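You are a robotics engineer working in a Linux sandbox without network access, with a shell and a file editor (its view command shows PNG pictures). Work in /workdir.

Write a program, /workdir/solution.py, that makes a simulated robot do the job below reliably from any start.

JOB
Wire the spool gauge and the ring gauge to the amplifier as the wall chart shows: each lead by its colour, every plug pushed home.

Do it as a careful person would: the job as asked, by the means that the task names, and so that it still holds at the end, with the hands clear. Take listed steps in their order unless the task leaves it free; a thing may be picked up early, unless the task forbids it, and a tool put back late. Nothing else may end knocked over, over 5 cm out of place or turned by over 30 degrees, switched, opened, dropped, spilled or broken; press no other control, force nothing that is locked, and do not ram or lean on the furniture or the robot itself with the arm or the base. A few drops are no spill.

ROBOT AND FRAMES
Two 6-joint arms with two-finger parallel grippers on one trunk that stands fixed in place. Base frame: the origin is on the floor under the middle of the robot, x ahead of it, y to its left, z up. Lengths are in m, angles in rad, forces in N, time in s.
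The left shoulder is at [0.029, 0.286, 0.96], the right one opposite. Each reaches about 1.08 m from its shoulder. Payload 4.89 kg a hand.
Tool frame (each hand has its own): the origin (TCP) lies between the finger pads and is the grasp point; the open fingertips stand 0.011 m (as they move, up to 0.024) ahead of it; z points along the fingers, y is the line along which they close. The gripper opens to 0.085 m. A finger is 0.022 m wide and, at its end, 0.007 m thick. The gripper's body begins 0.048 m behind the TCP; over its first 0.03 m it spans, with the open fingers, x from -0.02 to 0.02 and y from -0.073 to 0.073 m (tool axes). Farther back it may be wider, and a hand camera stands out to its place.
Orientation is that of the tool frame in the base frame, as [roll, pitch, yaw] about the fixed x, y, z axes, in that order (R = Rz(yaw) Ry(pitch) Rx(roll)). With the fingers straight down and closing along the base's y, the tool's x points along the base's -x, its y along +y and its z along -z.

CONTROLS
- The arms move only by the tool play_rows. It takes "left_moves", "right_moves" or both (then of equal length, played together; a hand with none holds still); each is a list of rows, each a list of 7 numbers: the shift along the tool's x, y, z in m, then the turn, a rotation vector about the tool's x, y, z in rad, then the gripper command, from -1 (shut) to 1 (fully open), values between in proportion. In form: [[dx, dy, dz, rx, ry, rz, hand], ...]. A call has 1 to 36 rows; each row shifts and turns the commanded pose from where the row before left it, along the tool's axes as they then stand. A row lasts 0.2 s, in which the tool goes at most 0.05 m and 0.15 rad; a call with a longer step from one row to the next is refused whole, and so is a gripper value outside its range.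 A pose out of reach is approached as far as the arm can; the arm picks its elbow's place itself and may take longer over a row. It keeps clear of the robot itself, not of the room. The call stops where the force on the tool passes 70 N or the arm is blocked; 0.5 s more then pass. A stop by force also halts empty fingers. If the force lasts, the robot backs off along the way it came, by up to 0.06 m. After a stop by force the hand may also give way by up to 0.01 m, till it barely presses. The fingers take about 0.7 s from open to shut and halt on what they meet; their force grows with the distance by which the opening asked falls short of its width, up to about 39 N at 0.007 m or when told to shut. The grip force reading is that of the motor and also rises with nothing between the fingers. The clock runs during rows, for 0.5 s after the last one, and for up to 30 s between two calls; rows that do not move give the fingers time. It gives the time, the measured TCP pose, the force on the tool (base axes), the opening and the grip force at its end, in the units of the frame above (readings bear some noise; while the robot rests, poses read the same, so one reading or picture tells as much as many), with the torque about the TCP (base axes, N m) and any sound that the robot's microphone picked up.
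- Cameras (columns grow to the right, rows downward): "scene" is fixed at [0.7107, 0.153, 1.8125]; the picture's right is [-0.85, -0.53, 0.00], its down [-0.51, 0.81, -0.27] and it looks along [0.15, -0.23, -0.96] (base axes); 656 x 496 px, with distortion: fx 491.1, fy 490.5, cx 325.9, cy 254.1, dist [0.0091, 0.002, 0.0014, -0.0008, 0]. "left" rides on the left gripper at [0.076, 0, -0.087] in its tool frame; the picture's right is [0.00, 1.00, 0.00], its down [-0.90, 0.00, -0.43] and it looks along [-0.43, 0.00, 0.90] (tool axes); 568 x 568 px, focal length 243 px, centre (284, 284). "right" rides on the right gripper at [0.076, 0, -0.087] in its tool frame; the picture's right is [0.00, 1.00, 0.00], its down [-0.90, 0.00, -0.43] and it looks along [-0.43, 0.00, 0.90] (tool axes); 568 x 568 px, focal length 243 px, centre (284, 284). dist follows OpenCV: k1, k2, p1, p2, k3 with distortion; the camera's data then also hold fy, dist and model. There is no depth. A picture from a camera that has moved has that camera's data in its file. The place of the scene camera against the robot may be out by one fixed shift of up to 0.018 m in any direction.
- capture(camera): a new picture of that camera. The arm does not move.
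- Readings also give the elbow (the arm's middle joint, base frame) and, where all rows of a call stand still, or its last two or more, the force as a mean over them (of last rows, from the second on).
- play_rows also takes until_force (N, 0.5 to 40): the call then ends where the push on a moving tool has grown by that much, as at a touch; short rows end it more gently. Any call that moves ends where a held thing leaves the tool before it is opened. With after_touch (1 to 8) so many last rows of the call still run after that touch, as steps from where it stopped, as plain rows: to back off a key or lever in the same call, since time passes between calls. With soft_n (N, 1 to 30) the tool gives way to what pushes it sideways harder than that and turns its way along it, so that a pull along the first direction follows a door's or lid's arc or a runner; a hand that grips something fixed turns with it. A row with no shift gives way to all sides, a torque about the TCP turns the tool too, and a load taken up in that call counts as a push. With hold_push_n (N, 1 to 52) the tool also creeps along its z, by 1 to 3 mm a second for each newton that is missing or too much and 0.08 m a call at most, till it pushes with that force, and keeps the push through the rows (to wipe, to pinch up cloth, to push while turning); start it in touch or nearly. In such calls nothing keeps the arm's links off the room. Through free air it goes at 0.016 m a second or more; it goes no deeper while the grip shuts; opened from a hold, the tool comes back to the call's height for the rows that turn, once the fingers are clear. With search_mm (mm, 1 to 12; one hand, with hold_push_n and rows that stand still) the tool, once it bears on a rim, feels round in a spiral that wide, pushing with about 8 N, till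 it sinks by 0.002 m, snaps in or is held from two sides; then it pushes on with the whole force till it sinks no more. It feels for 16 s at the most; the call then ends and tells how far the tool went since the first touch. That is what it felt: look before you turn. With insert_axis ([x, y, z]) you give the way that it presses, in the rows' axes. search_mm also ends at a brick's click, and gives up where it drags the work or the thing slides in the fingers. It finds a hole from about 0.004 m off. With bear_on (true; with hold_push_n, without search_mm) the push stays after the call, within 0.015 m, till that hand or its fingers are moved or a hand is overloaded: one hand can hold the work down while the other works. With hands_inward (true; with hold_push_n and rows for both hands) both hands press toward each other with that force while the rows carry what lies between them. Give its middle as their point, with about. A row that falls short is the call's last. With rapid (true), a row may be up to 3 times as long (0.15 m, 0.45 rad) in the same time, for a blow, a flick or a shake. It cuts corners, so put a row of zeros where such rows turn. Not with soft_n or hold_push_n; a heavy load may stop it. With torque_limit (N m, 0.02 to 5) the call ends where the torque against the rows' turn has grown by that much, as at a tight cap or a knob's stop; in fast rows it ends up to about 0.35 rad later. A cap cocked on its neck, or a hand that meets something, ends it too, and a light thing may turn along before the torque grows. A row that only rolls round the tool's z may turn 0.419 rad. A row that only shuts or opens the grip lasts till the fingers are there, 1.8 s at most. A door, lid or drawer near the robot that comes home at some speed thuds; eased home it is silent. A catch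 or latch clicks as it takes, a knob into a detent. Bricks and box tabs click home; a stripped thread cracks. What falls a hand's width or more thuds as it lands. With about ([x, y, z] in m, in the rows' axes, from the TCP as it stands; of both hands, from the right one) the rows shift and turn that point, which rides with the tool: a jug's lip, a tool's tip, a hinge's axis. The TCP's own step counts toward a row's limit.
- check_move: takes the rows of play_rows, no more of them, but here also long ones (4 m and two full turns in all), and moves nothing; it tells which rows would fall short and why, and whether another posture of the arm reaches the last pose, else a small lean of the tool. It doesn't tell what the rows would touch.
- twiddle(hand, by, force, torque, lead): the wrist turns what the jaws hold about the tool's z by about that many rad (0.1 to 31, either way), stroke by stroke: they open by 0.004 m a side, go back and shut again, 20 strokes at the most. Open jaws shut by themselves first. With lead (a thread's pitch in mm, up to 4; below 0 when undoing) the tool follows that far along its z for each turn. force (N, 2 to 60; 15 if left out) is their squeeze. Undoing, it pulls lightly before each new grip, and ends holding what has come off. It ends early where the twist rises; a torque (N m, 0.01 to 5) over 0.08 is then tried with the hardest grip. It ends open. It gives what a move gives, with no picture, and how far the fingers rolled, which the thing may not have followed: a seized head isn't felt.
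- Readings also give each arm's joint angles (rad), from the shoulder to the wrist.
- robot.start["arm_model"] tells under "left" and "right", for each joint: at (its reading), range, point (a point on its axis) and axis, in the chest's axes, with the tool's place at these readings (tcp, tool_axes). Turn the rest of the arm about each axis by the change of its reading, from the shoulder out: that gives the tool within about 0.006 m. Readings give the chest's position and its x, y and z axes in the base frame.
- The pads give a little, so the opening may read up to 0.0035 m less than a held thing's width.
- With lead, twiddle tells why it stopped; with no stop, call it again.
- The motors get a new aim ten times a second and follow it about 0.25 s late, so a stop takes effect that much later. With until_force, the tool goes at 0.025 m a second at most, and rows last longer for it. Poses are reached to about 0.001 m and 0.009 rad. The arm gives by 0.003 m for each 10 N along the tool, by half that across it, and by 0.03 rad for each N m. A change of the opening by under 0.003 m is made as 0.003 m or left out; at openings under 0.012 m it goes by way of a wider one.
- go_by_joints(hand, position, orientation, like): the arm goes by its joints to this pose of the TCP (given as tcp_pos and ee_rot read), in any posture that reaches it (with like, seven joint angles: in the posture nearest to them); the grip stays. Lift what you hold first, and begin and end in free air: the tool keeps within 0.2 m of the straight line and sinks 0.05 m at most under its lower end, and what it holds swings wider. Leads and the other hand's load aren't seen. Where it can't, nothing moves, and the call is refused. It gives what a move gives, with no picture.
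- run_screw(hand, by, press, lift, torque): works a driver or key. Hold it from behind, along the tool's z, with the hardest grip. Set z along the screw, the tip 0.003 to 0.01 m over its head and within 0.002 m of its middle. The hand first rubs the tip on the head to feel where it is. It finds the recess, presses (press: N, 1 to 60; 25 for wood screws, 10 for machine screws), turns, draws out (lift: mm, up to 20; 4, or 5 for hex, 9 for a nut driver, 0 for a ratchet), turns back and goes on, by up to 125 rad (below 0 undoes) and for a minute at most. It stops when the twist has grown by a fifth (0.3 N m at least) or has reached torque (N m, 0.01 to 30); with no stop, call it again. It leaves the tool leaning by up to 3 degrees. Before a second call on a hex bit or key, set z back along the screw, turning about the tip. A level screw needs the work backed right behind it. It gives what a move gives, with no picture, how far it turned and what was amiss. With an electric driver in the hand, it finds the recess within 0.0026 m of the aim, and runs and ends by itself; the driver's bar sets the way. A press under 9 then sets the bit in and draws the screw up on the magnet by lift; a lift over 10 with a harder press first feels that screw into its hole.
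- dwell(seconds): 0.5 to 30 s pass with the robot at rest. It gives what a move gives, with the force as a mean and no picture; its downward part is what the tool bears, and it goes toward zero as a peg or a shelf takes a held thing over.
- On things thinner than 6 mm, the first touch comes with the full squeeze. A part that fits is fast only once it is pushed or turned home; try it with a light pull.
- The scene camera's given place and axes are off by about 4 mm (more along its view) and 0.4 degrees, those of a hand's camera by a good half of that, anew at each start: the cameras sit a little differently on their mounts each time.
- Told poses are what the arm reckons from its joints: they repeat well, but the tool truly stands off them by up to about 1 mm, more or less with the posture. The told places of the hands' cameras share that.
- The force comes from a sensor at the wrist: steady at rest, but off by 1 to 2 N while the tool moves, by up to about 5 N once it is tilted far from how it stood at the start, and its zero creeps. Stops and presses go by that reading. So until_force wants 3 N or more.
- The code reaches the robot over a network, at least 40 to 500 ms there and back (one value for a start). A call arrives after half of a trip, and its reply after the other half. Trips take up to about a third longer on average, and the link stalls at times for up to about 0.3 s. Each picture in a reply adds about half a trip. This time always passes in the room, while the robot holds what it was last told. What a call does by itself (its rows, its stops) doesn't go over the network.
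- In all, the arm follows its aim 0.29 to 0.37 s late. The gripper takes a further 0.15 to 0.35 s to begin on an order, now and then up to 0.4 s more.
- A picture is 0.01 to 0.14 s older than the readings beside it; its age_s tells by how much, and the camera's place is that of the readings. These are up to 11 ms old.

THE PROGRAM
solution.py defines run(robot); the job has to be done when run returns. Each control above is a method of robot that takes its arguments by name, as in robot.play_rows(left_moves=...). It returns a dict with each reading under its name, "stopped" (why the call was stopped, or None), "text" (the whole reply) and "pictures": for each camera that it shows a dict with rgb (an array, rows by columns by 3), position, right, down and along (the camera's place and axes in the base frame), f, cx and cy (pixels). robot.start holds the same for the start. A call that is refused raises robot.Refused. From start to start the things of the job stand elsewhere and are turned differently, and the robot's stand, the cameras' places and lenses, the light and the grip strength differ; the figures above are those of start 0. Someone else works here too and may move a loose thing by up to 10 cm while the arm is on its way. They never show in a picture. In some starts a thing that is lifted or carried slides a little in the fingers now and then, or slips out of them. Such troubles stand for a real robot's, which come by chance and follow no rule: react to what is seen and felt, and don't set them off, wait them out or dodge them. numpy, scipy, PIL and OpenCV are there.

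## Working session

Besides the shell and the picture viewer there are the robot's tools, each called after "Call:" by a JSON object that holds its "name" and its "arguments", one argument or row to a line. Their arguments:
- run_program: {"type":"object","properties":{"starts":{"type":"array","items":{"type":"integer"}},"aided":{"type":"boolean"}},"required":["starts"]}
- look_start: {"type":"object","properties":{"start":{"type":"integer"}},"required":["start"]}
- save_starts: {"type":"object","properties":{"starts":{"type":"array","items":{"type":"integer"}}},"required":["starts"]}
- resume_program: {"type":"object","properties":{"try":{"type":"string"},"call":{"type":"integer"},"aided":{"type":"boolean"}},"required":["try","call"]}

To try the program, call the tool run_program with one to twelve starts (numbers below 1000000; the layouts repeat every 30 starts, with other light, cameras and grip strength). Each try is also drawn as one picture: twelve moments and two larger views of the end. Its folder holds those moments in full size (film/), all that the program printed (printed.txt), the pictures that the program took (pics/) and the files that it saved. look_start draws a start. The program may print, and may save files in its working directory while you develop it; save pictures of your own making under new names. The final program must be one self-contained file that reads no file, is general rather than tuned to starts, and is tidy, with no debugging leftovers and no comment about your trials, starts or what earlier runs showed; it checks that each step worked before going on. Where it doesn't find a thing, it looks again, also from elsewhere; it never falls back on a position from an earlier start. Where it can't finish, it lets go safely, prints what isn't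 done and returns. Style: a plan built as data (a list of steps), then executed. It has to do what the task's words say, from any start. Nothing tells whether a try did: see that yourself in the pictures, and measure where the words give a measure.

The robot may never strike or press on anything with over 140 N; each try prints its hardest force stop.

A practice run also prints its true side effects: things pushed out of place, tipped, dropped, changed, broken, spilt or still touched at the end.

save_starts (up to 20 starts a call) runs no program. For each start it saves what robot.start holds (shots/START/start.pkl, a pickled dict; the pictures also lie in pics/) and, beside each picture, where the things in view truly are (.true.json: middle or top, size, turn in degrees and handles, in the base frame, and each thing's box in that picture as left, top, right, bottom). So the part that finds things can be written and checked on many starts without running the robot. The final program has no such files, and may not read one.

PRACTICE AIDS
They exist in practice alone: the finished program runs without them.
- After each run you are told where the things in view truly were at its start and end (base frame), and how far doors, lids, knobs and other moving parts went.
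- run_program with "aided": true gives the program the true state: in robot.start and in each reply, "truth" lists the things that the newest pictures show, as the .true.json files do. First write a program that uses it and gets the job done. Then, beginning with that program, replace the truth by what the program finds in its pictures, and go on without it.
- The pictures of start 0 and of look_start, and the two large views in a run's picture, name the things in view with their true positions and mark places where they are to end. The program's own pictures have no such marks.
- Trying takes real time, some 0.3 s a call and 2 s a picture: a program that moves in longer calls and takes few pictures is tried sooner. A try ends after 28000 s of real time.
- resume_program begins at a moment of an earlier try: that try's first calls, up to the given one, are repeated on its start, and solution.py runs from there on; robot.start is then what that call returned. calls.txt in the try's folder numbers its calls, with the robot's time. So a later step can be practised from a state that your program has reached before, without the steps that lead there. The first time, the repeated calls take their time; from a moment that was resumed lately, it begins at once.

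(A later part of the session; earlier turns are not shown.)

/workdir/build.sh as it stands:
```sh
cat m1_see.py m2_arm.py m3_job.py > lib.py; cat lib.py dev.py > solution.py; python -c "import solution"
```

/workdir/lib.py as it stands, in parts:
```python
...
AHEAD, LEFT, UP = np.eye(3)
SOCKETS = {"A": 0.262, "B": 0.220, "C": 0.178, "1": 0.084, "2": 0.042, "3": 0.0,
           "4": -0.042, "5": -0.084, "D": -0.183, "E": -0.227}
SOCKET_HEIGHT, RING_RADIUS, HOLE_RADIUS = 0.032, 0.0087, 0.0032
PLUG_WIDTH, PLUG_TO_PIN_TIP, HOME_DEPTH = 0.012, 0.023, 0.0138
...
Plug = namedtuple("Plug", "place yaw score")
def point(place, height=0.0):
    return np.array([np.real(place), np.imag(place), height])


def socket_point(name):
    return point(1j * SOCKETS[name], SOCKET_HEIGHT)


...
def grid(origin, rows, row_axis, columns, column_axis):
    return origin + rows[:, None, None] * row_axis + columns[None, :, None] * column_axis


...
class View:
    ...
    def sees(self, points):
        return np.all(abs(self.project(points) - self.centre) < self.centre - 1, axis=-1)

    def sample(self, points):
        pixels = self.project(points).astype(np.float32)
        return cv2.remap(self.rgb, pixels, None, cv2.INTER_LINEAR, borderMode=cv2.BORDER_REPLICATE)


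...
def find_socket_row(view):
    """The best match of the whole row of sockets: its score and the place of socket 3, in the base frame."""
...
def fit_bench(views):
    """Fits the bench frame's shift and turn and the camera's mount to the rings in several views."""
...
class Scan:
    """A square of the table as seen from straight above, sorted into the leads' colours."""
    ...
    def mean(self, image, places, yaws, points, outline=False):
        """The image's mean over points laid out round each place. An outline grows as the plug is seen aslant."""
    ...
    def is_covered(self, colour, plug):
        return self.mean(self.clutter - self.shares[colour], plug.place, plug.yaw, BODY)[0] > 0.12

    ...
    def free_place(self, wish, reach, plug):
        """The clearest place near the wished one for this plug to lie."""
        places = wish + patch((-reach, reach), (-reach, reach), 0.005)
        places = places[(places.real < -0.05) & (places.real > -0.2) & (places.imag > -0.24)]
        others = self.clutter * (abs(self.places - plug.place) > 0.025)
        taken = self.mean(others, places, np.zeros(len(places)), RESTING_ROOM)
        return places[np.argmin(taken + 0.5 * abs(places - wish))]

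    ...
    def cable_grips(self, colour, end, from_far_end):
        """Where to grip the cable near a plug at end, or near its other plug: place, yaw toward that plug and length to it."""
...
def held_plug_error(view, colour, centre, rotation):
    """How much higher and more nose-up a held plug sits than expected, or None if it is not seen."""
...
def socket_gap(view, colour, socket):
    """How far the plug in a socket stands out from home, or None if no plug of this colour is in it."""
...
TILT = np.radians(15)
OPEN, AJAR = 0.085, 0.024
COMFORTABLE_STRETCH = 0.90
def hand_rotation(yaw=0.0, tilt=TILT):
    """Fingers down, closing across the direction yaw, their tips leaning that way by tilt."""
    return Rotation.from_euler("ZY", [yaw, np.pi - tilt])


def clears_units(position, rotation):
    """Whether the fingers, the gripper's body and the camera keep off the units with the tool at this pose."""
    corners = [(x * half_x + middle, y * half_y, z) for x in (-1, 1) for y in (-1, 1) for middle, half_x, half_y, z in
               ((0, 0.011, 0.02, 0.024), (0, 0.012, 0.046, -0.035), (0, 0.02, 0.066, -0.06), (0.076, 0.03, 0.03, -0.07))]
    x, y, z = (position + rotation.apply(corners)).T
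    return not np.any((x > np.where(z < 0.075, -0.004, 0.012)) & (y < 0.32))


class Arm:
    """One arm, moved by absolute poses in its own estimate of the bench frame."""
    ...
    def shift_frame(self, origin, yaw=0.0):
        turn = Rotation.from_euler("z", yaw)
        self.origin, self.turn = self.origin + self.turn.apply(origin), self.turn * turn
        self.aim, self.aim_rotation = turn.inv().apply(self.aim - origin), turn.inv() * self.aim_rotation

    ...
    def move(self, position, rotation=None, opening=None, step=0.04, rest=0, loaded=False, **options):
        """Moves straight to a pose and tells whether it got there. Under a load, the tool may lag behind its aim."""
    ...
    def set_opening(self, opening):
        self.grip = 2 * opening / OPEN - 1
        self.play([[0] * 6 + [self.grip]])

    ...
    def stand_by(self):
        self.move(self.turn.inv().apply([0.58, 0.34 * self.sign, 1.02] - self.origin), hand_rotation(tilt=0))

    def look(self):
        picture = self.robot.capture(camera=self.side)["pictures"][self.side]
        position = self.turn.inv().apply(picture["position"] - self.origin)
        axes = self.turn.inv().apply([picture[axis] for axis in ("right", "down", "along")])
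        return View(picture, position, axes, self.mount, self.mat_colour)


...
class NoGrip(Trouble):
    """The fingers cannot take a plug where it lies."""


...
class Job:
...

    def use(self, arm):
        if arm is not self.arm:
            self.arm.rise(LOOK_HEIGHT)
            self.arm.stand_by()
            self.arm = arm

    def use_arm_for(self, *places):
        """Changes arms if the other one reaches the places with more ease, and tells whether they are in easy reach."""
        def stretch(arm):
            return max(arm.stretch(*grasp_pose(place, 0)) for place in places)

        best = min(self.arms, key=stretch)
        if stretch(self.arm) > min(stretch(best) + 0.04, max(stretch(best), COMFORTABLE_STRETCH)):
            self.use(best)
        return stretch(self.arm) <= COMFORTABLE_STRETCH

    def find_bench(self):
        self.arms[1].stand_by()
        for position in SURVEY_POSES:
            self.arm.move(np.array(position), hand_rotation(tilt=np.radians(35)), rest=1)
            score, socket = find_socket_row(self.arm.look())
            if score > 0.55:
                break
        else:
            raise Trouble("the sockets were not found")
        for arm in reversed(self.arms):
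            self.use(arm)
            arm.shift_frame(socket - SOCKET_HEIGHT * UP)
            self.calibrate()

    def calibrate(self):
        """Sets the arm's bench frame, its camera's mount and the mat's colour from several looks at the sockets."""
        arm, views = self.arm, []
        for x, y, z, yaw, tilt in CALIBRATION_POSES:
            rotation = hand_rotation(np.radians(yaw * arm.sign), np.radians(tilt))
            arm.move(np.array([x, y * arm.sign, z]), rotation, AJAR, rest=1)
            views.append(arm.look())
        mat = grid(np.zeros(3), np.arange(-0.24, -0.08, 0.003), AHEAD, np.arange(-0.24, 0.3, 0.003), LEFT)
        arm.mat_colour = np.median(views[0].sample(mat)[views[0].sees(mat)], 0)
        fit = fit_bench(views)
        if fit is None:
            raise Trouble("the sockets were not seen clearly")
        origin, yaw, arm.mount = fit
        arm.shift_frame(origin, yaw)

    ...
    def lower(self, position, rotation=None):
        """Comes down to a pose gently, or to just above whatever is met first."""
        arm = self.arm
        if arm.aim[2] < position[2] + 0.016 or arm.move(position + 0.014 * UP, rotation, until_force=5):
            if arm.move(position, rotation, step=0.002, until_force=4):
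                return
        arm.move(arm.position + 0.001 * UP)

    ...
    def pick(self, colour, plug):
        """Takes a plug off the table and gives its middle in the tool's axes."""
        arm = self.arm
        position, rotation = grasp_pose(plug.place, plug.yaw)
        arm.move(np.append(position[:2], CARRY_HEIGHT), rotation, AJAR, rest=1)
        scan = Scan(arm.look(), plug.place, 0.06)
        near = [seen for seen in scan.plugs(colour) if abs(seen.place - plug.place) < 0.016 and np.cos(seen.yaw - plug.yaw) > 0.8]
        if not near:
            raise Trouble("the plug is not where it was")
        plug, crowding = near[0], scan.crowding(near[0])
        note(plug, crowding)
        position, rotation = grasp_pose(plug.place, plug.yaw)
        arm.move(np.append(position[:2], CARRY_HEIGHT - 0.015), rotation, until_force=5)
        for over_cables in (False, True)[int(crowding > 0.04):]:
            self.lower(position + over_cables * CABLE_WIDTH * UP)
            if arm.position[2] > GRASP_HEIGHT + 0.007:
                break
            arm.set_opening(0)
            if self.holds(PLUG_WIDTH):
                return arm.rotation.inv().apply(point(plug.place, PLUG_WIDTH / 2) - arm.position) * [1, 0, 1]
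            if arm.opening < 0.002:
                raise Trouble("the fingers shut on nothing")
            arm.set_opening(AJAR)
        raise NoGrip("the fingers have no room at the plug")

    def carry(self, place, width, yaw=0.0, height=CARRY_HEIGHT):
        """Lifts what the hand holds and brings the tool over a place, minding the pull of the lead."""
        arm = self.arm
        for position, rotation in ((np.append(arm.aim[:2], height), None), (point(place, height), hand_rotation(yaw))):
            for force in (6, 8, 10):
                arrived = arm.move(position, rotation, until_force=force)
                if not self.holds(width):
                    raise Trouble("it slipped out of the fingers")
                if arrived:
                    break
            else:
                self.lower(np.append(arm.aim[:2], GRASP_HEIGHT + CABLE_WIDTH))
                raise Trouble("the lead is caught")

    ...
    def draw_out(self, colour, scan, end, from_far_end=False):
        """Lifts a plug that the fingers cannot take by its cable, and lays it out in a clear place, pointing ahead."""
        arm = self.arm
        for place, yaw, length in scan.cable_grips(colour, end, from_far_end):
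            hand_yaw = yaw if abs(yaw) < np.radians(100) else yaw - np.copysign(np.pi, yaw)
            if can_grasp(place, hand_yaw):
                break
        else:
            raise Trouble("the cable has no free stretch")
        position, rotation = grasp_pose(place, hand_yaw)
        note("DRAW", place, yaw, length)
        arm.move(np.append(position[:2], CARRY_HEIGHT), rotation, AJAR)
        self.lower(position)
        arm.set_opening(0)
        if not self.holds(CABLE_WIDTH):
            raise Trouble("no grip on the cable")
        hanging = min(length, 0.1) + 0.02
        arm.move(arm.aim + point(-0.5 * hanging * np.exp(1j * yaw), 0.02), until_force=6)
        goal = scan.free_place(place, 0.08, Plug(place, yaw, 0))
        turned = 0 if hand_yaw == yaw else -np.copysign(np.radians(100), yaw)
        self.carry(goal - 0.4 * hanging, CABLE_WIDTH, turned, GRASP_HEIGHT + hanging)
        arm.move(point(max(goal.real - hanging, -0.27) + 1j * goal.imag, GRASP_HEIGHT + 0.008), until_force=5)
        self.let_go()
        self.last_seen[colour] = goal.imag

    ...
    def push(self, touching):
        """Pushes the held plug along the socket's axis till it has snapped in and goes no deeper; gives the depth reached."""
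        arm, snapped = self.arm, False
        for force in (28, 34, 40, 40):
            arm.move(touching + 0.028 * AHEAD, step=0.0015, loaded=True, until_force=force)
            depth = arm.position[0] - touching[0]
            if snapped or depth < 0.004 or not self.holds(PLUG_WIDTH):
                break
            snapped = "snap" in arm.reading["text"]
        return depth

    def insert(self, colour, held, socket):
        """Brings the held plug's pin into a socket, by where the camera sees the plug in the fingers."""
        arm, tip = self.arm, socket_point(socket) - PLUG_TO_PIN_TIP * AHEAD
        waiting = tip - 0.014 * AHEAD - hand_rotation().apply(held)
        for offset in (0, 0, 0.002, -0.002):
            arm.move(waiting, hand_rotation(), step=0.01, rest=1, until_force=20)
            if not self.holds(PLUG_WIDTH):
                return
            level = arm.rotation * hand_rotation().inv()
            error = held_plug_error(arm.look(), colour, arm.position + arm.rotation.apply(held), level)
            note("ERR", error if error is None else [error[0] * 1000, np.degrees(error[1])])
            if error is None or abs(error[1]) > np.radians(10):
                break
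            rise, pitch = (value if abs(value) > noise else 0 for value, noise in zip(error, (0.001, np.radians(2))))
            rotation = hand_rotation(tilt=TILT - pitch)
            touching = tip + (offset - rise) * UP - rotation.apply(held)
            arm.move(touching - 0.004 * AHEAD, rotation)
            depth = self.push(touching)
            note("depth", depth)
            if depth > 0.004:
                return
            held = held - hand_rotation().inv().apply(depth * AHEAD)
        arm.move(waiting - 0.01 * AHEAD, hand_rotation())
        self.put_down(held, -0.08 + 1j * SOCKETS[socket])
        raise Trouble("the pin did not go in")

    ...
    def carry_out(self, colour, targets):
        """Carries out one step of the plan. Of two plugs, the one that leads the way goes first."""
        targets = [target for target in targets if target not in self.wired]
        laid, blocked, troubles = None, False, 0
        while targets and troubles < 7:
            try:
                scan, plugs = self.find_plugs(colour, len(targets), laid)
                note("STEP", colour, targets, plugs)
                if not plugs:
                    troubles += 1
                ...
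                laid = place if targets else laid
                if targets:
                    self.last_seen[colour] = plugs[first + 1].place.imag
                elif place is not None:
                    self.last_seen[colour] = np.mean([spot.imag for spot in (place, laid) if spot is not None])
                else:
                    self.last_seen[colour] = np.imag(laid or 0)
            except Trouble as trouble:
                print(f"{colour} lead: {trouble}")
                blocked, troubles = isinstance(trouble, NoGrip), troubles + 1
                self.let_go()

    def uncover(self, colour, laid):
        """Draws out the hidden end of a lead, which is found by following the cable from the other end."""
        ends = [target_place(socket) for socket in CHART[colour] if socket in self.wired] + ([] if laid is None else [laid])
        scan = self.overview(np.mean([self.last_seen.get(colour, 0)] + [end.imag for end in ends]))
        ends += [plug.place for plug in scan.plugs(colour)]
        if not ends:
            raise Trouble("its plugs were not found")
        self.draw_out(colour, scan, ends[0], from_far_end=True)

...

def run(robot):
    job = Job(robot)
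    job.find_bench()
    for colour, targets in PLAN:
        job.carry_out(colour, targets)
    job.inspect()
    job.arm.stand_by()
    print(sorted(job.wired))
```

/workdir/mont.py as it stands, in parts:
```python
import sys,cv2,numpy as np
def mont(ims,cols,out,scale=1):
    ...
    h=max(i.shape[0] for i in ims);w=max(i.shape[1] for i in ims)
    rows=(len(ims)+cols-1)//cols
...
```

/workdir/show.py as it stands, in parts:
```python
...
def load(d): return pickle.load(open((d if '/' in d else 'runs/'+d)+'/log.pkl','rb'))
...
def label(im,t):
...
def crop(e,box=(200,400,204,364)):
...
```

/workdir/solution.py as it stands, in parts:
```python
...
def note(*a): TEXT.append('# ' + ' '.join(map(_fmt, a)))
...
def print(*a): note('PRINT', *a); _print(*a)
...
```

View /workdir/tmp/a.png

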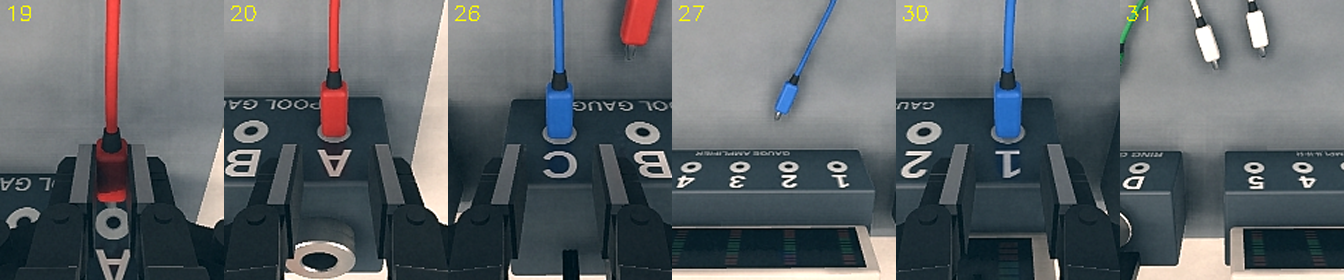

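```bash
cd /workdir && cp m3_job.py tmp/m3_old.py && cat > m3_job.py <<'E'

# ---------------------------------------------------------------- the job

CHART = {"red": ("A", "2"), "yellow": ("B", "3"), "blue": ("C", "1"), "green": ("5", "D"), "white": ("4", "E")}

# A step takes a lead's loose plugs, named from left to right, to sockets or to places on the table. The long leads are
# laid aside till the short ones are in, so that no wired lead comes to lie on a loose plug.
PLAN = [
    ("yellow", [-0.07 + 0.41j, -0.07 + 0.355j]),
    ("red", ["A", -0.06 + 0.22j]),
    ("blue", ["C", "1"]),
    ("white", [-0.06 + 0.025j, -0.06 - 0.03j]),
    ("green", ["5", "D"]),
    ("white", ["4", -0.06 - 0.133j]),
    ("white", ["E"]),
    ("red", ["2"]),
    ("yellow", ["B", "3"]),
]

SURVEY_POSES = [(0.68, 0.08, 0.92), (0.70, -0.02, 0.92), (0.66, 0.2, 0.95)]
CALIBRATION_POSES = [(-0.10, 0.13, 0.125, 0, 0), (-0.06, 0.05, 0.095, 40, 15), (-0.06, 0.13, 0.095, -40, 15),
                     (-0.06, 0.13, 0.095, 0, 45), (-0.05, 0.2, 0.075, 0, 20), (-0.05, 0.05, 0.075, 0, 20)]
SOCKET_LOOKS = [(-0.027, 0, 0.061), (-0.027, 0.03, 0.1)]
SWEEP = (0.22, 0.02, -0.16, 0.38)
GRASP_BEHIND, GRASP_HEIGHT, CARRY_HEIGHT, LOOK_HEIGHT = 0.009, 0.0275, 0.085, 0.19
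CABLE_WIDTH, BOOT_WIDTH = 0.004, 0.008
HOME_TOLERANCE = 0.0016
ROUNDS, TROUBLES_PER_STEP = 3, 7


class Trouble(Exception):
    """Something did not work as intended."""


class NoGrip(Trouble):
    """The fingers cannot take a plug where it lies."""


def grasp_pose(place, yaw):
    return point(place - GRASP_BEHIND * np.exp(1j * yaw), GRASP_HEIGHT), hand_rotation(yaw)


def can_grasp(place, yaw):
    return abs(yaw) < np.radians(125) and clears_units(*grasp_pose(place, yaw))


def target_place(target):
    return 1j * SOCKETS[target] - HOME_DEPTH if target in SOCKETS else target


class Job:
    def __init__(self, robot):
        self.arms = [Arm(robot, side) for side in ("left", "right")]
        self.arm = self.arms[0]
        self.gaps = {}  # for each socket that holds its plug: how far the plug stands out from home
        self.loose = {}  # for each lead: where its loose plugs were last seen or laid

    # ---- choosing an arm and looking

    def use(self, arm):
        if arm is not self.arm:
            self.arm.rise(LOOK_HEIGHT)
            self.arm.stand_by()
            self.arm = arm

    def use_arm_for(self, *places):
        """Changes arms if the other one reaches the places with more ease, and tells whether they are in easy reach."""
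        def stretch(arm):
            return max(arm.stretch(*grasp_pose(place, 0)) for place in places)

        best = min(self.arms, key=stretch)
        if stretch(self.arm) > min(stretch(best) + 0.04, max(stretch(best), COMFORTABLE_STRETCH)):
            self.use(best)
        return stretch(self.arm) <= COMFORTABLE_STRETCH

    def find_bench(self):
        self.arms[1].stand_by()
        for position in SURVEY_POSES:
            self.arm.move(np.array(position), hand_rotation(tilt=np.radians(35)), rest=1)
            score, socket = find_socket_row(self.arm.look())
            if score > 0.55:
                break
        else:
            raise Trouble("the sockets were not found")
        for arm in reversed(self.arms):
            self.use(arm)
            arm.shift_frame(socket - SOCKET_HEIGHT * UP)
            self.calibrate()

    def calibrate(self):
        """Sets the arm's bench frame, its camera's mount and the mat's colour from several looks at the sockets."""
        arm, views = self.arm, []
        for x, y, z, yaw, tilt in CALIBRATION_POSES:
            rotation = hand_rotation(np.radians(yaw * arm.sign), np.radians(tilt))
            arm.move(np.array([x, y * arm.sign, z]), rotation, AJAR, rest=1)
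            views.append(arm.look())
        mat = grid(np.zeros(3), np.arange(-0.24, -0.08, 0.003), AHEAD, np.arange(-0.24, 0.3, 0.003), LEFT)
        arm.mat_colour = np.median(views[0].sample(mat)[views[0].sees(mat)], 0)
        fit = fit_bench(views)
        if fit is None:
            raise Trouble("the sockets were not seen clearly")
        origin, yaw, arm.mount = fit
        arm.shift_frame(origin, yaw)

    def overview(self, y):
        """A scan of the table from above, from as near to y as the arm comes."""
        self.use_arm_for(-0.05 + 1j * y)
        position, rotation = np.array([-0.09, y, LOOK_HEIGHT]), hand_rotation(tilt=0)
        for _ in range(20):
            if self.arm.stretch(position, rotation) > COMFORTABLE_STRETCH:
                position += 0.01 * self.arm.sign * LEFT
        self.arm.move(position, rotation, OPEN, rest=1)
        scan = Scan(self.arm.look(), -0.14 + 1j * y, 0.19)
        for colour in set(CHART) - set(self.loose):
            plugs = scan.plugs(colour)[:2]
            if len(plugs) == 2:
                self.loose[colour] = [plug.place for plug in plugs]
        return scan

    def find_plugs(self, colour, count, laid):
        """A scan and so many loose plugs of a lead from left to right, leaving out those that were just laid down."""
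        def is_sought(place):
            return all(abs(place - other) > 0.025 for other in laid)

        known = [place.imag for place in self.loose.get(colour, []) if is_sought(place)]
        wishes = [np.mean(known) + aside for aside in (0, 0.09, -0.09) if known]
        for y in [*wishes, *SWEEP]:
            for _ in range(2):
                scan = self.overview(np.clip(y, -0.24, 0.42))
                plugs = [plug for plug in scan.plugs(colour) if is_sought(plug.place)][:count]
                middle = np.mean([plug.place.imag for plug in plugs] or [y])
                if abs(middle - y) < 0.09:
                    break
                y = middle
            if plugs:
                self.loose[colour] = [plug.place for plug in plugs] + laid
            if len(plugs) == count:
                return scan, sorted(plugs, key=lambda plug: -plug.place.imag)
        return None, []

    def gap_at(self, colour, socket):
        """How far a socket's plug stands out from home, seen from close by; None if it is not in the socket."""
        for offset in SOCKET_LOOKS:
            self.arm.move(socket_point(socket) + offset, hand_rotation(), AJAR, rest=1)
            gap = socket_gap(self.arm.look(), colour, socket)
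            note("GAP", socket, gap)
            if gap is not None:
                break
        return gap

    # ---- handling

    def holds(self, width):
        return abs(self.arm.opening - width) < 0.002

    def lower(self, position, rotation=None):
        """Comes down to a pose gently, or to just above whatever is met first."""
        arm = self.arm
        if arm.aim[2] < position[2] + 0.016 or arm.move(position + 0.014 * UP, rotation, until_force=5):
            if arm.move(position, rotation, step=0.002, until_force=4):
                return
        arm.move(arm.position + 0.001 * UP)

    def let_go(self):
        self.arm.set_opening(AJAR)
        self.arm.rise(CARRY_HEIGHT)

    def break_off(self):
        """Lets go of whatever the fingers may hold, close over the table."""
        if 0.002 < self.arm.opening < 0.02:
            self.lower(np.append(self.arm.aim[:2], GRASP_HEIGHT + CABLE_WIDTH))
        self.let_go()

    def pick(self, colour, plug):
        """Takes a plug off the table and gives its middle in the tool's axes."""
        arm = self.arm
        position, rotation = grasp_pose(plug.place, plug.yaw)
        arm.move(np.append(position[:2], CARRY_HEIGHT), rotation, AJAR, rest=1)
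        scan = Scan(arm.look(), plug.place, 0.06)
        near = [seen for seen in scan.plugs(colour) if abs(seen.place - plug.place) < 0.016 and np.cos(seen.yaw - plug.yaw) > 0.8]
        if not near:
            raise Trouble("the plug is not where it was")
        plug, crowding = near[0], scan.crowding(near[0])
        note(plug, crowding)
        position, rotation = grasp_pose(plug.place, plug.yaw)
        arm.move(np.append(position[:2], CARRY_HEIGHT - 0.015), rotation, until_force=5)
        for clearance in (CABLE_WIDTH,) if crowding > 0.04 else (0, CABLE_WIDTH):
            self.lower(position + clearance * UP)
            if arm.position[2] > GRASP_HEIGHT + 0.007:
                break
            arm.set_opening(0)
            if self.holds(PLUG_WIDTH):
                return arm.rotation.inv().apply(point(plug.place, PLUG_WIDTH / 2) - arm.position) * [1, 0, 1]
            if arm.opening < 0.002:
                raise Trouble("the fingers shut on nothing")
            arm.set_opening(AJAR)
        raise NoGrip("the fingers have no room at the plug")

    def carry(self, place, width, yaw=0.0, height=CARRY_HEIGHT):
        """Lifts what the hand holds and brings the tool over a place, minding the pull of the lead."""
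        arm = self.arm
        for position, rotation in ((np.append(arm.aim[:2], height), None), (point(place, height), hand_rotation(yaw))):
            for force in (6, 8, 10):
                arrived = arm.move(position, rotation, until_force=force)
                if not self.holds(width):
                    raise Trouble("it slipped out of the fingers")
                if arrived:
                    break
            else:
                raise Trouble("the lead is caught")

    def put_down(self, held, place):
        position = point(place, PLUG_WIDTH / 2 + 0.001) - hand_rotation().apply(held)
        self.carry(complex(*position[:2]), PLUG_WIDTH)
        self.lower(position)
        self.let_go()

    def draw_out(self, colour, scan, end, from_far_end=False):
        """Lifts a plug that the fingers cannot take by its cable, and lays it out in a clear place, pointing ahead."""
        arm = self.arm
        for place, yaw, length in scan.cable_grips(colour, end, from_far_end):
            hand_yaw = yaw if abs(yaw) < np.radians(100) else yaw - np.copysign(np.pi, yaw)
            if can_grasp(place, hand_yaw):
                break
        else:
            raise Trouble("the cable has no free stretch")
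        position, rotation = grasp_pose(place, hand_yaw)
        note("DRAW", place, yaw, length)
        arm.move(np.append(position[:2], CARRY_HEIGHT), rotation, AJAR)
        self.lower(position)
        arm.set_opening(0)
        if not self.holds(CABLE_WIDTH):
            raise Trouble("no grip on the cable")
        hanging = min(length, 0.1) + 0.02
        arm.move(arm.aim + point(-0.5 * hanging * np.exp(1j * yaw), 0.02), until_force=6)
        goal = scan.free_place(place, 0.08, Plug(place, yaw, 0))
        turned = 0 if hand_yaw == yaw else -np.copysign(np.radians(100), yaw)
        self.carry(goal - 0.4 * hanging, CABLE_WIDTH, turned, GRASP_HEIGHT + hanging)
        arm.move(point(max(goal.real - hanging, -0.27) + 1j * goal.imag, GRASP_HEIGHT + 0.008), until_force=5)
        self.let_go()
        self.loose[colour] = [goal]

    def uncover(self, colour, laid):
        """Draws out the hidden end of a lead, which is found by following the cable from the other end."""
        ends = [target_place(socket) for socket in CHART[colour] if socket in self.gaps] + laid
        scan = self.overview(np.mean([place.imag for place in ends + self.loose.get(colour, [])] or [0]))
        ends += [plug.place for plug in scan.plugs(colour)]
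        if not ends:
            raise Trouble("its plugs were not found")
        self.draw_out(colour, scan, ends[0], from_far_end=True)

    # ---- plugging in

    def push(self, touching):
        """Pushes the held plug along the socket's axis till it has snapped in and goes no deeper; gives the depth reached."""
        arm, snapped, force = self.arm, False, 28
        for _ in range(4):
            arm.move(touching + 0.028 * AHEAD, step=0.0015, loaded=True, until_force=force)
            depth = arm.position[0] - touching[0]
            if snapped or depth < 0.004 or not self.holds(PLUG_WIDTH):
                break
            snapped = "snap" in arm.reading["text"]
            force = force if snapped else min(force + 6, 40)
        return depth

    def insert(self, colour, held, socket):
        """Brings the held plug's pin into a socket, by where the camera sees the plug in the fingers, and lets go."""
        arm, tip = self.arm, socket_point(socket) - PLUG_TO_PIN_TIP * AHEAD
        waiting = tip - 0.014 * AHEAD - hand_rotation().apply(held)
        self.carry(complex(*waiting[:2]) - 0.006, PLUG_WIDTH)
        for offset in (0, 0, 0.002, -0.002):
            arm.move(waiting, hand_rotation(), step=0.01, rest=1, until_force=20)
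            if not self.holds(PLUG_WIDTH):
                raise Trouble("it slipped out of the fingers")
            level = arm.rotation * hand_rotation().inv()
            error = held_plug_error(arm.look(), colour, arm.position + arm.rotation.apply(held), level)
            note("ERR", error if error is None else [error[0] * 1000, np.degrees(error[1])])
            if error is None or abs(error[1]) > np.radians(10):
                break
            rise, pitch = (value if abs(value) > noise else 0 for value, noise in zip(error, (0.001, np.radians(2))))
            rotation = hand_rotation(tilt=TILT - pitch)
            touching = tip + (offset - rise) * UP - rotation.apply(held)
            arm.move(touching - 0.004 * AHEAD, rotation)
            depth = self.push(touching)
            note("depth", depth)
            if depth > 0.004 or not self.holds(PLUG_WIDTH):
                arm.move(arm.position, loaded=True)
                arm.set_opening(AJAR)
                return
            held = held - hand_rotation().inv().apply(depth * AHEAD)
        arm.move(waiting - 0.01 * AHEAD, hand_rotation())
        self.put_down(held, -0.08 + 1j * SOCKETS[socket])
        raise Trouble("the pin did not go in")

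    def press_home(self, socket, gap):
        """Pushes on the back of a plug that stands out of its socket, with the fingers on both sides of its boot."""
        arm = self.arm
        behind = socket_point(socket) + [-0.042 - gap, 0, 0.016]
        arm.move(behind + 0.04 * UP, hand_rotation(tilt=0))
        self.lower(behind)
        arm.set_opening(BOOT_WIDTH)
        arm.move(arm.aim + (gap + 0.02) * AHEAD, step=0.0015, loaded=True, until_force=40)
        arm.move(arm.position - 0.002 * AHEAD, loaded=True)
        self.let_go()

    def check(self, colour, socket):
        """Tells whether a socket holds its plug, and presses the plug home if it stands out."""
        gap = self.gap_at(colour, socket)
        for _ in range(2):
            if gap is not None and gap > HOME_TOLERANCE:
                self.press_home(socket, gap)
                gap = self.gap_at(colour, socket)
        if gap is None:
            self.gaps.pop(socket, None)
            self.loose[colour] = [target_place(socket)]
        else:
            self.gaps[socket] = gap
        return gap is not None

    # ---- the steps

    def bring(self, colour, scan, plug, target):
        """Takes one plug toward its target. Gives the places where it was laid down: none if it went into a socket."""
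        if not self.use_arm_for(plug.place, target_place(target)):
            self.use_arm_for(plug.place)
        held = self.pick(colour, plug)
        if target in SOCKETS and self.arm.stretch(*grasp_pose(target_place(target), 0)) <= COMFORTABLE_STRETCH + 0.01:
            self.insert(colour, held, target)
            if not self.check(colour, target):
                raise Trouble(f"the plug is not in socket {target}")
            return []
        place = target_place(target) - 0.07 if target in SOCKETS else scan.free_place(target, 0.015, plug)
        self.put_down(held, place)
        return [place]

    def carry_out(self, colour, targets):
        """Carries out one step of the plan. Of two plugs, the one that leads the way goes first."""
        targets = [target for target in targets if target not in self.gaps]
        laid, blocked = [], False
        for _ in range(len(targets) + TROUBLES_PER_STEP):
            if not targets:
                return
            try:
                scan, plugs = self.find_plugs(colour, len(targets), laid)
                note("STEP", colour, targets, plugs)
                if not plugs:
                    self.uncover(colour, laid)
                    continue
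                rightward = sum(plug.place.imag - target_place(target).imag for plug, target in zip(plugs, targets)) > 0
                plug, target = (plugs.pop(), targets[-1]) if rightward else (plugs.pop(0), targets[0])
                if blocked or scan.is_covered(colour, plug) or not can_grasp(plug.place, plug.yaw):
                    blocked = False
                    self.draw_out(colour, scan, plug.place)
                    continue
                places = self.bring(colour, scan, plug, target)
                self.loose[colour] = [other.place for other in plugs] + laid + places
                if target in self.gaps or target not in SOCKETS:
                    targets.remove(target)
                    laid += places
            except Trouble as trouble:
                print(f"{colour} lead: {trouble}")
                blocked = isinstance(trouble, NoGrip)
                self.break_off()

    def inspect(self):
        """Checks every socket from left to right, and gives the steps that are still to be done."""
        colours = {socket: colour for colour, sockets in CHART.items() for socket in sockets}
        for socket in SOCKETS:
            if socket in self.gaps:
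                self.use_arm_for(target_place(socket))
                self.check(colours[socket], socket)
        return [(colour, sockets) for colour, sockets in CHART.items() if not set(sockets) <= set(self.gaps)]

    def withdraw(self):
        self.arm.rise(LOOK_HEIGHT)
        self.arm.stand_by()


def run(robot):
    job, steps = Job(robot), PLAN
    try:
        job.find_bench()
        for _ in range(ROUNDS):
            for colour, targets in steps:
                job.carry_out(colour, targets)
            steps = job.inspect()
            if not steps:
                break
    except (Trouble, robot.Refused) as trouble:
        print(f"Stopped: {trouble}")
        job.break_off()
    job.withdraw()
    undone = [socket for socket in SOCKETS if job.gaps.get(socket, np.inf) > HOME_TOLERANCE]
    print(f"Not done: no plug is home in socket {', '.join(undone)}." if undone else "All ten plugs are home.")
E
python - <<'E'
import re
s=open('/workdir/m3_job.py').read()
s=s.replace('''        if arm is not self.arm:
            self.arm.rise(LOOK_HEIGHT)
            self.arm.stand_by()
            self.arm = arm
''','''        if arm is not self.arm:
            self.withdraw()
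            self.arm = arm
''').replace('''    def use(self, arm):''','''    def withdraw(self):
        self.arm.rise(LOOK_HEIGHT)
        self.arm.stand_by()

    def use(self, arm):''',1)
i=s.rindex('''
    def withdraw(self):''')
j=s.index('\n\ndef run(robot)')
s=s[:i]+s[j:]
open('/workdir/m3_job.py','w').write(s)
E
cat > x_weak.py <<'E'

# experiment: weak pushes, so that the shoulder press is needed
PLAN = [("yellow", [-0.07 + 0.41j, -0.07 + 0.355j]), ("red", ["A", -0.06 + 0.22j]), ("blue", ["C", "1"])]
ROUNDS = 1
_forces = iter([3, 8, 12])
def weak(self, touching):
    self.arm.move(touching + 0.028 * AHEAD, step=0.001, loaded=True, until_force=next(_forces))
    return self.arm.position[0] - touching[0]
Job.push = weak
E
sh build.sh && cat x_weak.py >> solution.py && tail -25 lib.py | head -12
```

```text
        """Checks every socket from left to right, and gives the steps that are still to be done."""
        colours = {socket: colour for colour, sockets in CHART.items() for socket in sockets}
        for socket in SOCKETS:
            if socket in self.gaps:
                self.use_arm_for(target_place(socket))
                self.check(colours[socket], socket)
        return [(colour, sockets) for colour, sockets in CHART.items() if not set(sockets) <= set(self.gaps)]


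def run(robot):
    job, steps = Job(robot), PLAN
    try:
```

Call:
{"name": "run_program", "arguments": {
  "starts": [33],
  "aided": true
}}

```text
start 33: the program ran to its end; ended at 152 s after 83 calls; force stops 0; side effects: red probe lead a is still touched; picture: runs/013_start33/film.png
truly, at the start (base frame, m): yellow lead middle [0.636, 0.311, 0.744]; yellow plug middle [0.728, 0.374, 0.746], turned 109.0 degrees; yellow plug middle [0.747, 0.329, 0.747], turned 111.0 degrees; red lead middle [0.668, 0.287, 0.743]; red plug middle [0.78, 0.279, 0.746], turned 73.0 degrees; red plug middle [0.766, 0.232, 0.746], turned 77.0 degrees; blue lead middle [0.682, 0.152, 0.743]; blue plug middle [0.788, 0.19, 0.746], turned 98.0 degrees; blue plug middle [0.794, 0.143, 0.746], turned 98.0 degrees; white lead middle [0.638, -0.028, 0.743]; white plug middle [0.738, 0.022, 0.746], turned 104.0 degrees; white plug middle [0.749, -0.017, 0.747], turned 107.0 degrees; green lead middle [0.657, -0.062, 0.744]; green plug middle [0.767, -0.099, 0.746], turned 60.0 degrees; green plug middle [0.733, -0.139, 0.746], turned 61.0 degrees; brass end stop middle [0.72, -0.225, 0.758], turned -90.0 degrees
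truly, at the end (base frame, m): yellow lead middle [0.673, 0.47, 0.743]; yellow plug middle [0.781, 0.514, 0.746], turned 103.0 degrees; yellow plug middle [0.781, 0.46, 0.746], turned 95.0 degrees; red lead middle [0.699, 0.336, 0.747]; red plug middle [0.827, 0.367, 0.766], turned 90.0 degrees; red plug middle [0.768, 0.234, 0.746], turned 55.0 degrees; blue lead middle [0.682, 0.152, 0.743]; blue plug middle [0.788, 0.19, 0.746], turned 98.0 degrees; blue plug middle [0.794, 0.143, 0.746], turned 98.0 degrees; white lead middle [0.638, -0.028, 0.743]; white plug middle [0.738, 0.022, 0.746], turned 104.0 degrees; white plug middle [0.749, -0.017, 0.747], turned 107.0 degrees; green lead middle [0.657, -0.062, 0.744]; green plug middle [0.767, -0.099, 0.746], turned 60.0 degrees; green plug middle [0.733, -0.139, 0.746], turned 61.0 degrees; test shaft middle [0.665, -0.405, 0.765], turned 180.0 degrees
 job.carry_out(colour, targets)
    ~~~~~~~~~~~~~^^^^^^^^^^^^^^^^^
  File "solution.py", line 759, in carry_out
    places = self.bring(colour, scan, plug, target)
  File "solution.py", line 732, in bring
    self.insert(colour, held, target)
    ~~~~~~~~~~~^^^^^^^^^^^^^^^^^^^^^^
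  File "solution.py", line 688, in insert
    depth = self.push(touching)
  File "solution.py", line 845, in weak
    self.arm.move(touching + 0.028 * AHEAD, step=0.001, loaded=True, until_force=next(_forces))
                                                                                 ~~~~^^^^^^^^^
StopIteration
```

```bash
cd /workdir && grep -nE "weak|depth|ERR|insert" runs/013_start33/trace.txt | cut -c1-110
```

```text
75:69 l t132 insert [-45.8 261.9  54.1] F[-1.1  0.4  0.3] o12.3 until_=20  
76:70 look 19 insert
77:# ERR [-1.1954 1.6501]
78:71 l t134 insert [-36.2 262.   55.2] F[-1.2  0.5  0. ] o12.3   
79:72 l t136 weak [-29.3 262.3  54.5] F[-1.2  0.2 -0.2] o12.3 until_=3 stopped in row 10 (left hand): the forc
80:# depth 0.0026
81:73 l t138 insert [-46.3 262.1  53.1] F[0.  0.1 0.3] o12.3 until_=20  
82:74 look 20 insert
83:# ERR [0.9843 -1.1078]
84:75 l t140 insert [-33.3 262.4  53. ] F[-1.3  0.  -0.2] o12.3   
85:76 l t143 weak [-27.  262.   53.6] F[ 0.2  0.2 -0.2] o12.3 until_=8 stopped in row 11 (left hand): the forc
86:# depth 0.0023
87:77 l t144 insert [-46.1 261.9  53.7] F[-0.3  0.5  0.2] o12.3 until_=20  
88:78 look 21 insert
89:# ERR [3.0445 -2.1541]
90:79 l t146 insert [-32.4 262.4  52.5] F[-1.2 -0.3  0.6] o12.3   
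91:80 l t149 weak [-26.8 262.2  52.3] F[-2.8 -0.2  0.3] o12.3 until_=12 stopped in row 11 (left hand): the for
92:# depth 0.0010
93:81 l t151 insert [-46.5 262.   53.6] F[-0.7 -0.2  0.1] o12.3 until_=20  
94:82 look 22 insert
95:# ERR [3.9745 -2.8866]
96:83 l t152 insert [-32.1 261.8  47. ] F[-4.6 -0.2  0.9] o12.3   
107:    self.insert(colour, held, target)
109:  File "solution.py", line 688, in insert
110:    depth = self.push(touching)
111:  File "solution.py", line 845, in weak
```

```bash
cd /workdir && cat > x_weak.py <<'E'

# experiment: weak pushes, so that the shoulder press is needed
PLAN = [("red", ["A", -0.06 + 0.22j]), ("blue", ["C", "1"])]
ROUNDS = 1
import itertools
_forces = itertools.cycle([12, 16, 19])
def weak(self, touching):
    self.arm.move(touching + 0.028 * AHEAD, step=0.001, loaded=True, until_force=next(_forces))
    note('true depth', self.arm.position[0] - touching[0])
    return 0.005
Job.push = weak
E
sh build.sh && cat x_weak.py >> solution.py
```

```text
(no output)
```

Call:
{"name": "run_program", "arguments": {
  "starts": [33],
  "aided": true
}}

```text
start 33: the program ran to its end; ended at 235 s after 136 calls; force stops 0; side effects: none; picture: runs/014_start33/film.png
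truly, at the start (base frame, m): yellow lead middle [0.636, 0.311, 0.744]; yellow plug middle [0.728, 0.374, 0.746], turned 109.0 degrees; yellow plug middle [0.747, 0.329, 0.747], turned 111.0 degrees; red lead middle [0.668, 0.287, 0.743]; red plug middle [0.78, 0.279, 0.746], turned 73.0 degrees; red plug middle [0.766, 0.232, 0.746], turned 77.0 degrees; blue lead middle [0.682, 0.152, 0.743]; blue plug middle [0.788, 0.19, 0.746], turned 98.0 degrees; blue plug middle [0.794, 0.143, 0.746], turned 98.0 degrees; white lead middle [0.638, -0.028, 0.743]; white plug middle [0.738, 0.022, 0.746], turned 104.0 degrees; white plug middle [0.749, -0.017, 0.747], turned 107.0 degrees; green lead middle [0.657, -0.062, 0.744]; green plug middle [0.767, -0.099, 0.746], turned 60.0 degrees; green plug middle [0.733, -0.139, 0.746], turned 61.0 degrees; brass end stop middle [0.72, -0.225, 0.758], turned -90.0 degrees
truly, at the end (base frame, m): yellow lead middle [0.642, 0.338, 0.745]; yellow plug middle [0.729, 0.378, 0.746], turned 102.0 degrees; yellow plug middle [0.756, 0.372, 0.748], turned 106.0 degrees; red lead middle [0.713, 0.334, 0.748]; red plug middle [0.837, 0.367, 0.772], turned 90.0 degrees; red plug middle [0.801, 0.323, 0.746], turned 106.0 degrees; blue lead middle [0.729, 0.239, 0.756]; blue plug middle [0.837, 0.283, 0.772], turned 90.0 degrees; blue plug middle [0.837, 0.189, 0.772], turned 90.0 degrees; white lead middle [0.638, -0.028, 0.743]; white plug middle [0.738, 0.022, 0.746], turned 104.0 degrees; white plug middle [0.749, -0.017, 0.747], turned 107.0 degrees; green lead middle [0.657, -0.062, 0.744]; green plug middle [0.767, -0.099, 0.746], turned 60.0 degrees; green plug middle [0.733, -0.139, 0.746], turned 61.0 degrees; test shaft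 middle [0.665, -0.405, 0.765], turned 180.0 degrees
Not done: no plug is home in socket B, 2, 3, 4, 5, D, E.
```

```bash
cd /workdir && grep -E "weak|true depth|ERR|GAP|press_home" runs/014_start33/trace.txt | sed -E 's/stopped in row.*got//' | cut -c1-110; python - <<'E'
from show import *
L=load('014_start33')
idx=[k for k,e in enumerate(L) if e['tag']=='gap_at']
print(idx)
for k in idx: print(k,[(t['name'][:3],(t['local']*1000).round(1).tolist(),t['tilt']) for t in L[k]['truth'] if t['centre'][2]>0.76 and abs(t['local'][1]-L[k]['tcp'][1])<0.02])
mont([label(crop(L[k]),k) for k in idx[:8]],8,'tmp/a.png',1.2)
E
```

```text
# ERR [-0.3090 0.2555]
44 l t76 weak [-26.9 262.3  53.6] F[-2.1  0.6  0. ] o12.3 until_=12  
# true depth 0.0044
# GAP A 0.0054
49 l t82 press_home [-47.2 262.4  88.1] F[ 0.  -0.5 -0.1] o24.4   
52 l t88 press_home [-47.5 262.7  48.3] F[-0.6 -0.3  0.5] o8.8   
53 l t92 press_home [-38.9 262.4  48.1] F[-6.5 -1.2  1.9] o8.8 until_=40  heard: snap
54 l t93 press_home [-39.5 262.8  48.4] F[-0.8 -0.6  0.3] o8.8   
# GAP A 0.0011
# ERR [-0.4589 0.3787]
86 l t155 weak [-25.2 178.5  53.3] F[ 1.7 -0.5 -0.9] o12.3 until_=16  
# true depth 0.0067
# GAP C 0.0036
91 l t161 press_home [-46.2 178.4  87.6] F[-0.3 -1.   0.3] o24.4   
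94 l t166 press_home [-46.  178.   47.6] F[-0.5 -0.4  0. ] o8.8   
95 l t170 press_home [-38.7 177.6  47.4] F[-5.5 -0.8  0.8] o8.8 until_=40  heard: snap
96 l t171 press_home [-39.5 177.4  47.2] F[-0.2  1.4 -0.2] o8.8   
# GAP C 0.0010
# ERR [-0.3074 0.2535]
114 l t203 weak [-24.3  84.2  53.2] F[ 5.  -0.8 -1.1] o12.3 until_=19  
# true depth 0.0077
# GAP 1 0.0027
119 l t209 press_home [-46.2  83.5  88.8] F[ 0.   0.  -0.1] o24.4   
122 l t215 press_home [-45.4  84.4  48.5] F[-0.4  0.4  0.1] o8.8   
123 l t219 press_home [-38.5  83.5  47.4] F[-6.6  0.5  2.7] o8.8 until_=40  heard: snap
124 l t220 press_home [-38.9  83.2  46.4] F[-0.1  1.7  0.4] o8.8   
# GAP 1 0.0008
# GAP A 0.0008
# GAP C 0.0006
# GAP 1 0.0008
[16, 17, 23, 24, 28, 29, 30, 31, 32]
16 [('red', [-18.6, 262.6, 32.5], 90)]
17 [('red', [-13.6, 262.6, 32.5], 90)]
23 [('blu', [-17.4, 178.6, 32.5], 90)]
24 [('blu', [-13.4, 178.6, 32.5], 90)]
28 [('blu', [-15.2, 84.6, 32.5], 90)]
29 [('blu', [-13.2, 84.6, 32.5], 90)]
30 [('red', [-13.6, 262.6, 32.5], 90)]
31 [('blu', [-13.4, 178.6, 32.5], 90)]
32 [('blu', [-13.2, 84.6, 32.5], 90)]
```

View /workdir/tmp/a.png

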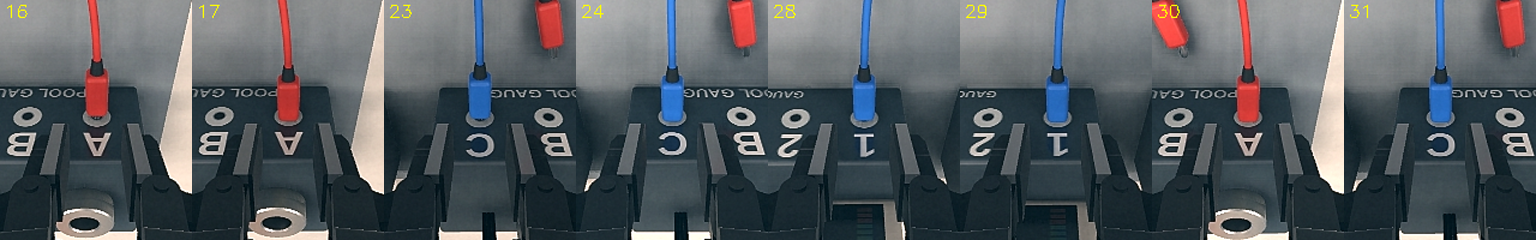

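```bash
cd /workdir && python - <<'E'
s=open('m3_job.py').read()
a=s.index('    def push(self'); b=s.index('    def insert(self')
s=s[:a]+'''    def push(self, touching):
        """Pushes the held plug along the socket's axis, twice if it goes in. Gives the depth and whether it snapped."""
        arm, snapped = self.arm, False
        for _ in range(2):
            arm.move(touching + 0.028 * AHEAD, step=0.0015, loaded=True, until_force=28)
            depth, snapped = arm.position[0] - touching[0], snapped or "snap" in arm.reading["text"]
            if depth < 0.004 or not self.holds(PLUG_WIDTH):
                break
        return depth, snapped

'''+s[b:]
s=s.replace('''"""Brings the held plug's pin into a socket, by where the camera sees the plug in the fingers, and lets go."""''','''"""Plugs the held plug in, by where the camera sees it in the fingers, and lets go. Tells whether it snapped."""''')
s=s.replace('''            depth = self.push(touching)
            note("depth", depth)''','''            depth, snapped = self.push(touching)
            note("depth", depth, snapped)''')
s=s.replace('''                arm.set_opening(AJAR)
                return
''','''                arm.set_opening(AJAR)
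                return snapped
''')
s=s.replace('''    def check(self, colour, socket):
        """Tells whether a socket holds its plug, and presses the plug home if it stands out."""
        gap = self.gap_at(colour, socket)
        for _ in range(2):
            if gap is not None and gap > HOME_TOLERANCE:
                self.press_home(socket, gap)
                gap = self.gap_at(colour, socket)
''','''    def check(self, colour, socket, snapped=True):
        """Tells whether a socket holds its plug, and presses the plug home if it stands out or has not snapped in."""
        gap = self.gap_at(colour, socket)
        for sure in (snapped, True):
            if gap is not None and (gap > HOME_TOLERANCE or not sure):
                self.press_home(socket, gap)
                gap = self.gap_at(colour, socket)
''')
s=s.replace('''            self.insert(colour, held, target)
            if not self.check(colour, target):''','''            snapped = self.insert(colour, held, target)
            if not self.check(colour, target, snapped):''')
open('m3_job.py','w').write(s)
E
sh build.sh; cat > rep.sh <<'E'
for d in "$@"; do echo "== $d: steps $(grep -c '^# STEP' $d/trace.txt) looks $(grep -c ' look ' $d/trace.txt) nosnap $(grep -c '^# depth.*False' $d/trace.txt) press $(grep -c 'press_home.*until' $d/trace.txt) carrystops $(grep -cE ' carry .*stopped' $d/trace.txt) gap $(grep '^# GAP' $d/trace.txt | awk '{print $4}' | sort -g | sed -n '1p;$p' | tr '\n' ' ') rise/pitch $(grep '^# ERR' $d/trace.txt | tr -d '[]' | awk '{a=$3<0?-$3:$3; b=$4<0?-$4:$4; if(a>m)m=a; if(b>n)n=b} END{printf "%.1f %.1f", m,n}') minscore $(grep '^# STEP' $d/trace.txt | grep -oE 'd,0\.[0-9]+' | sort | head -1)"; grep -E "^# (DRAW|PRINT|ERR None|GAP . None)|Error" $d/trace.txt | grep -v "All ten"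 | cut -c1-100; done
E
```

```text
(no output)
```

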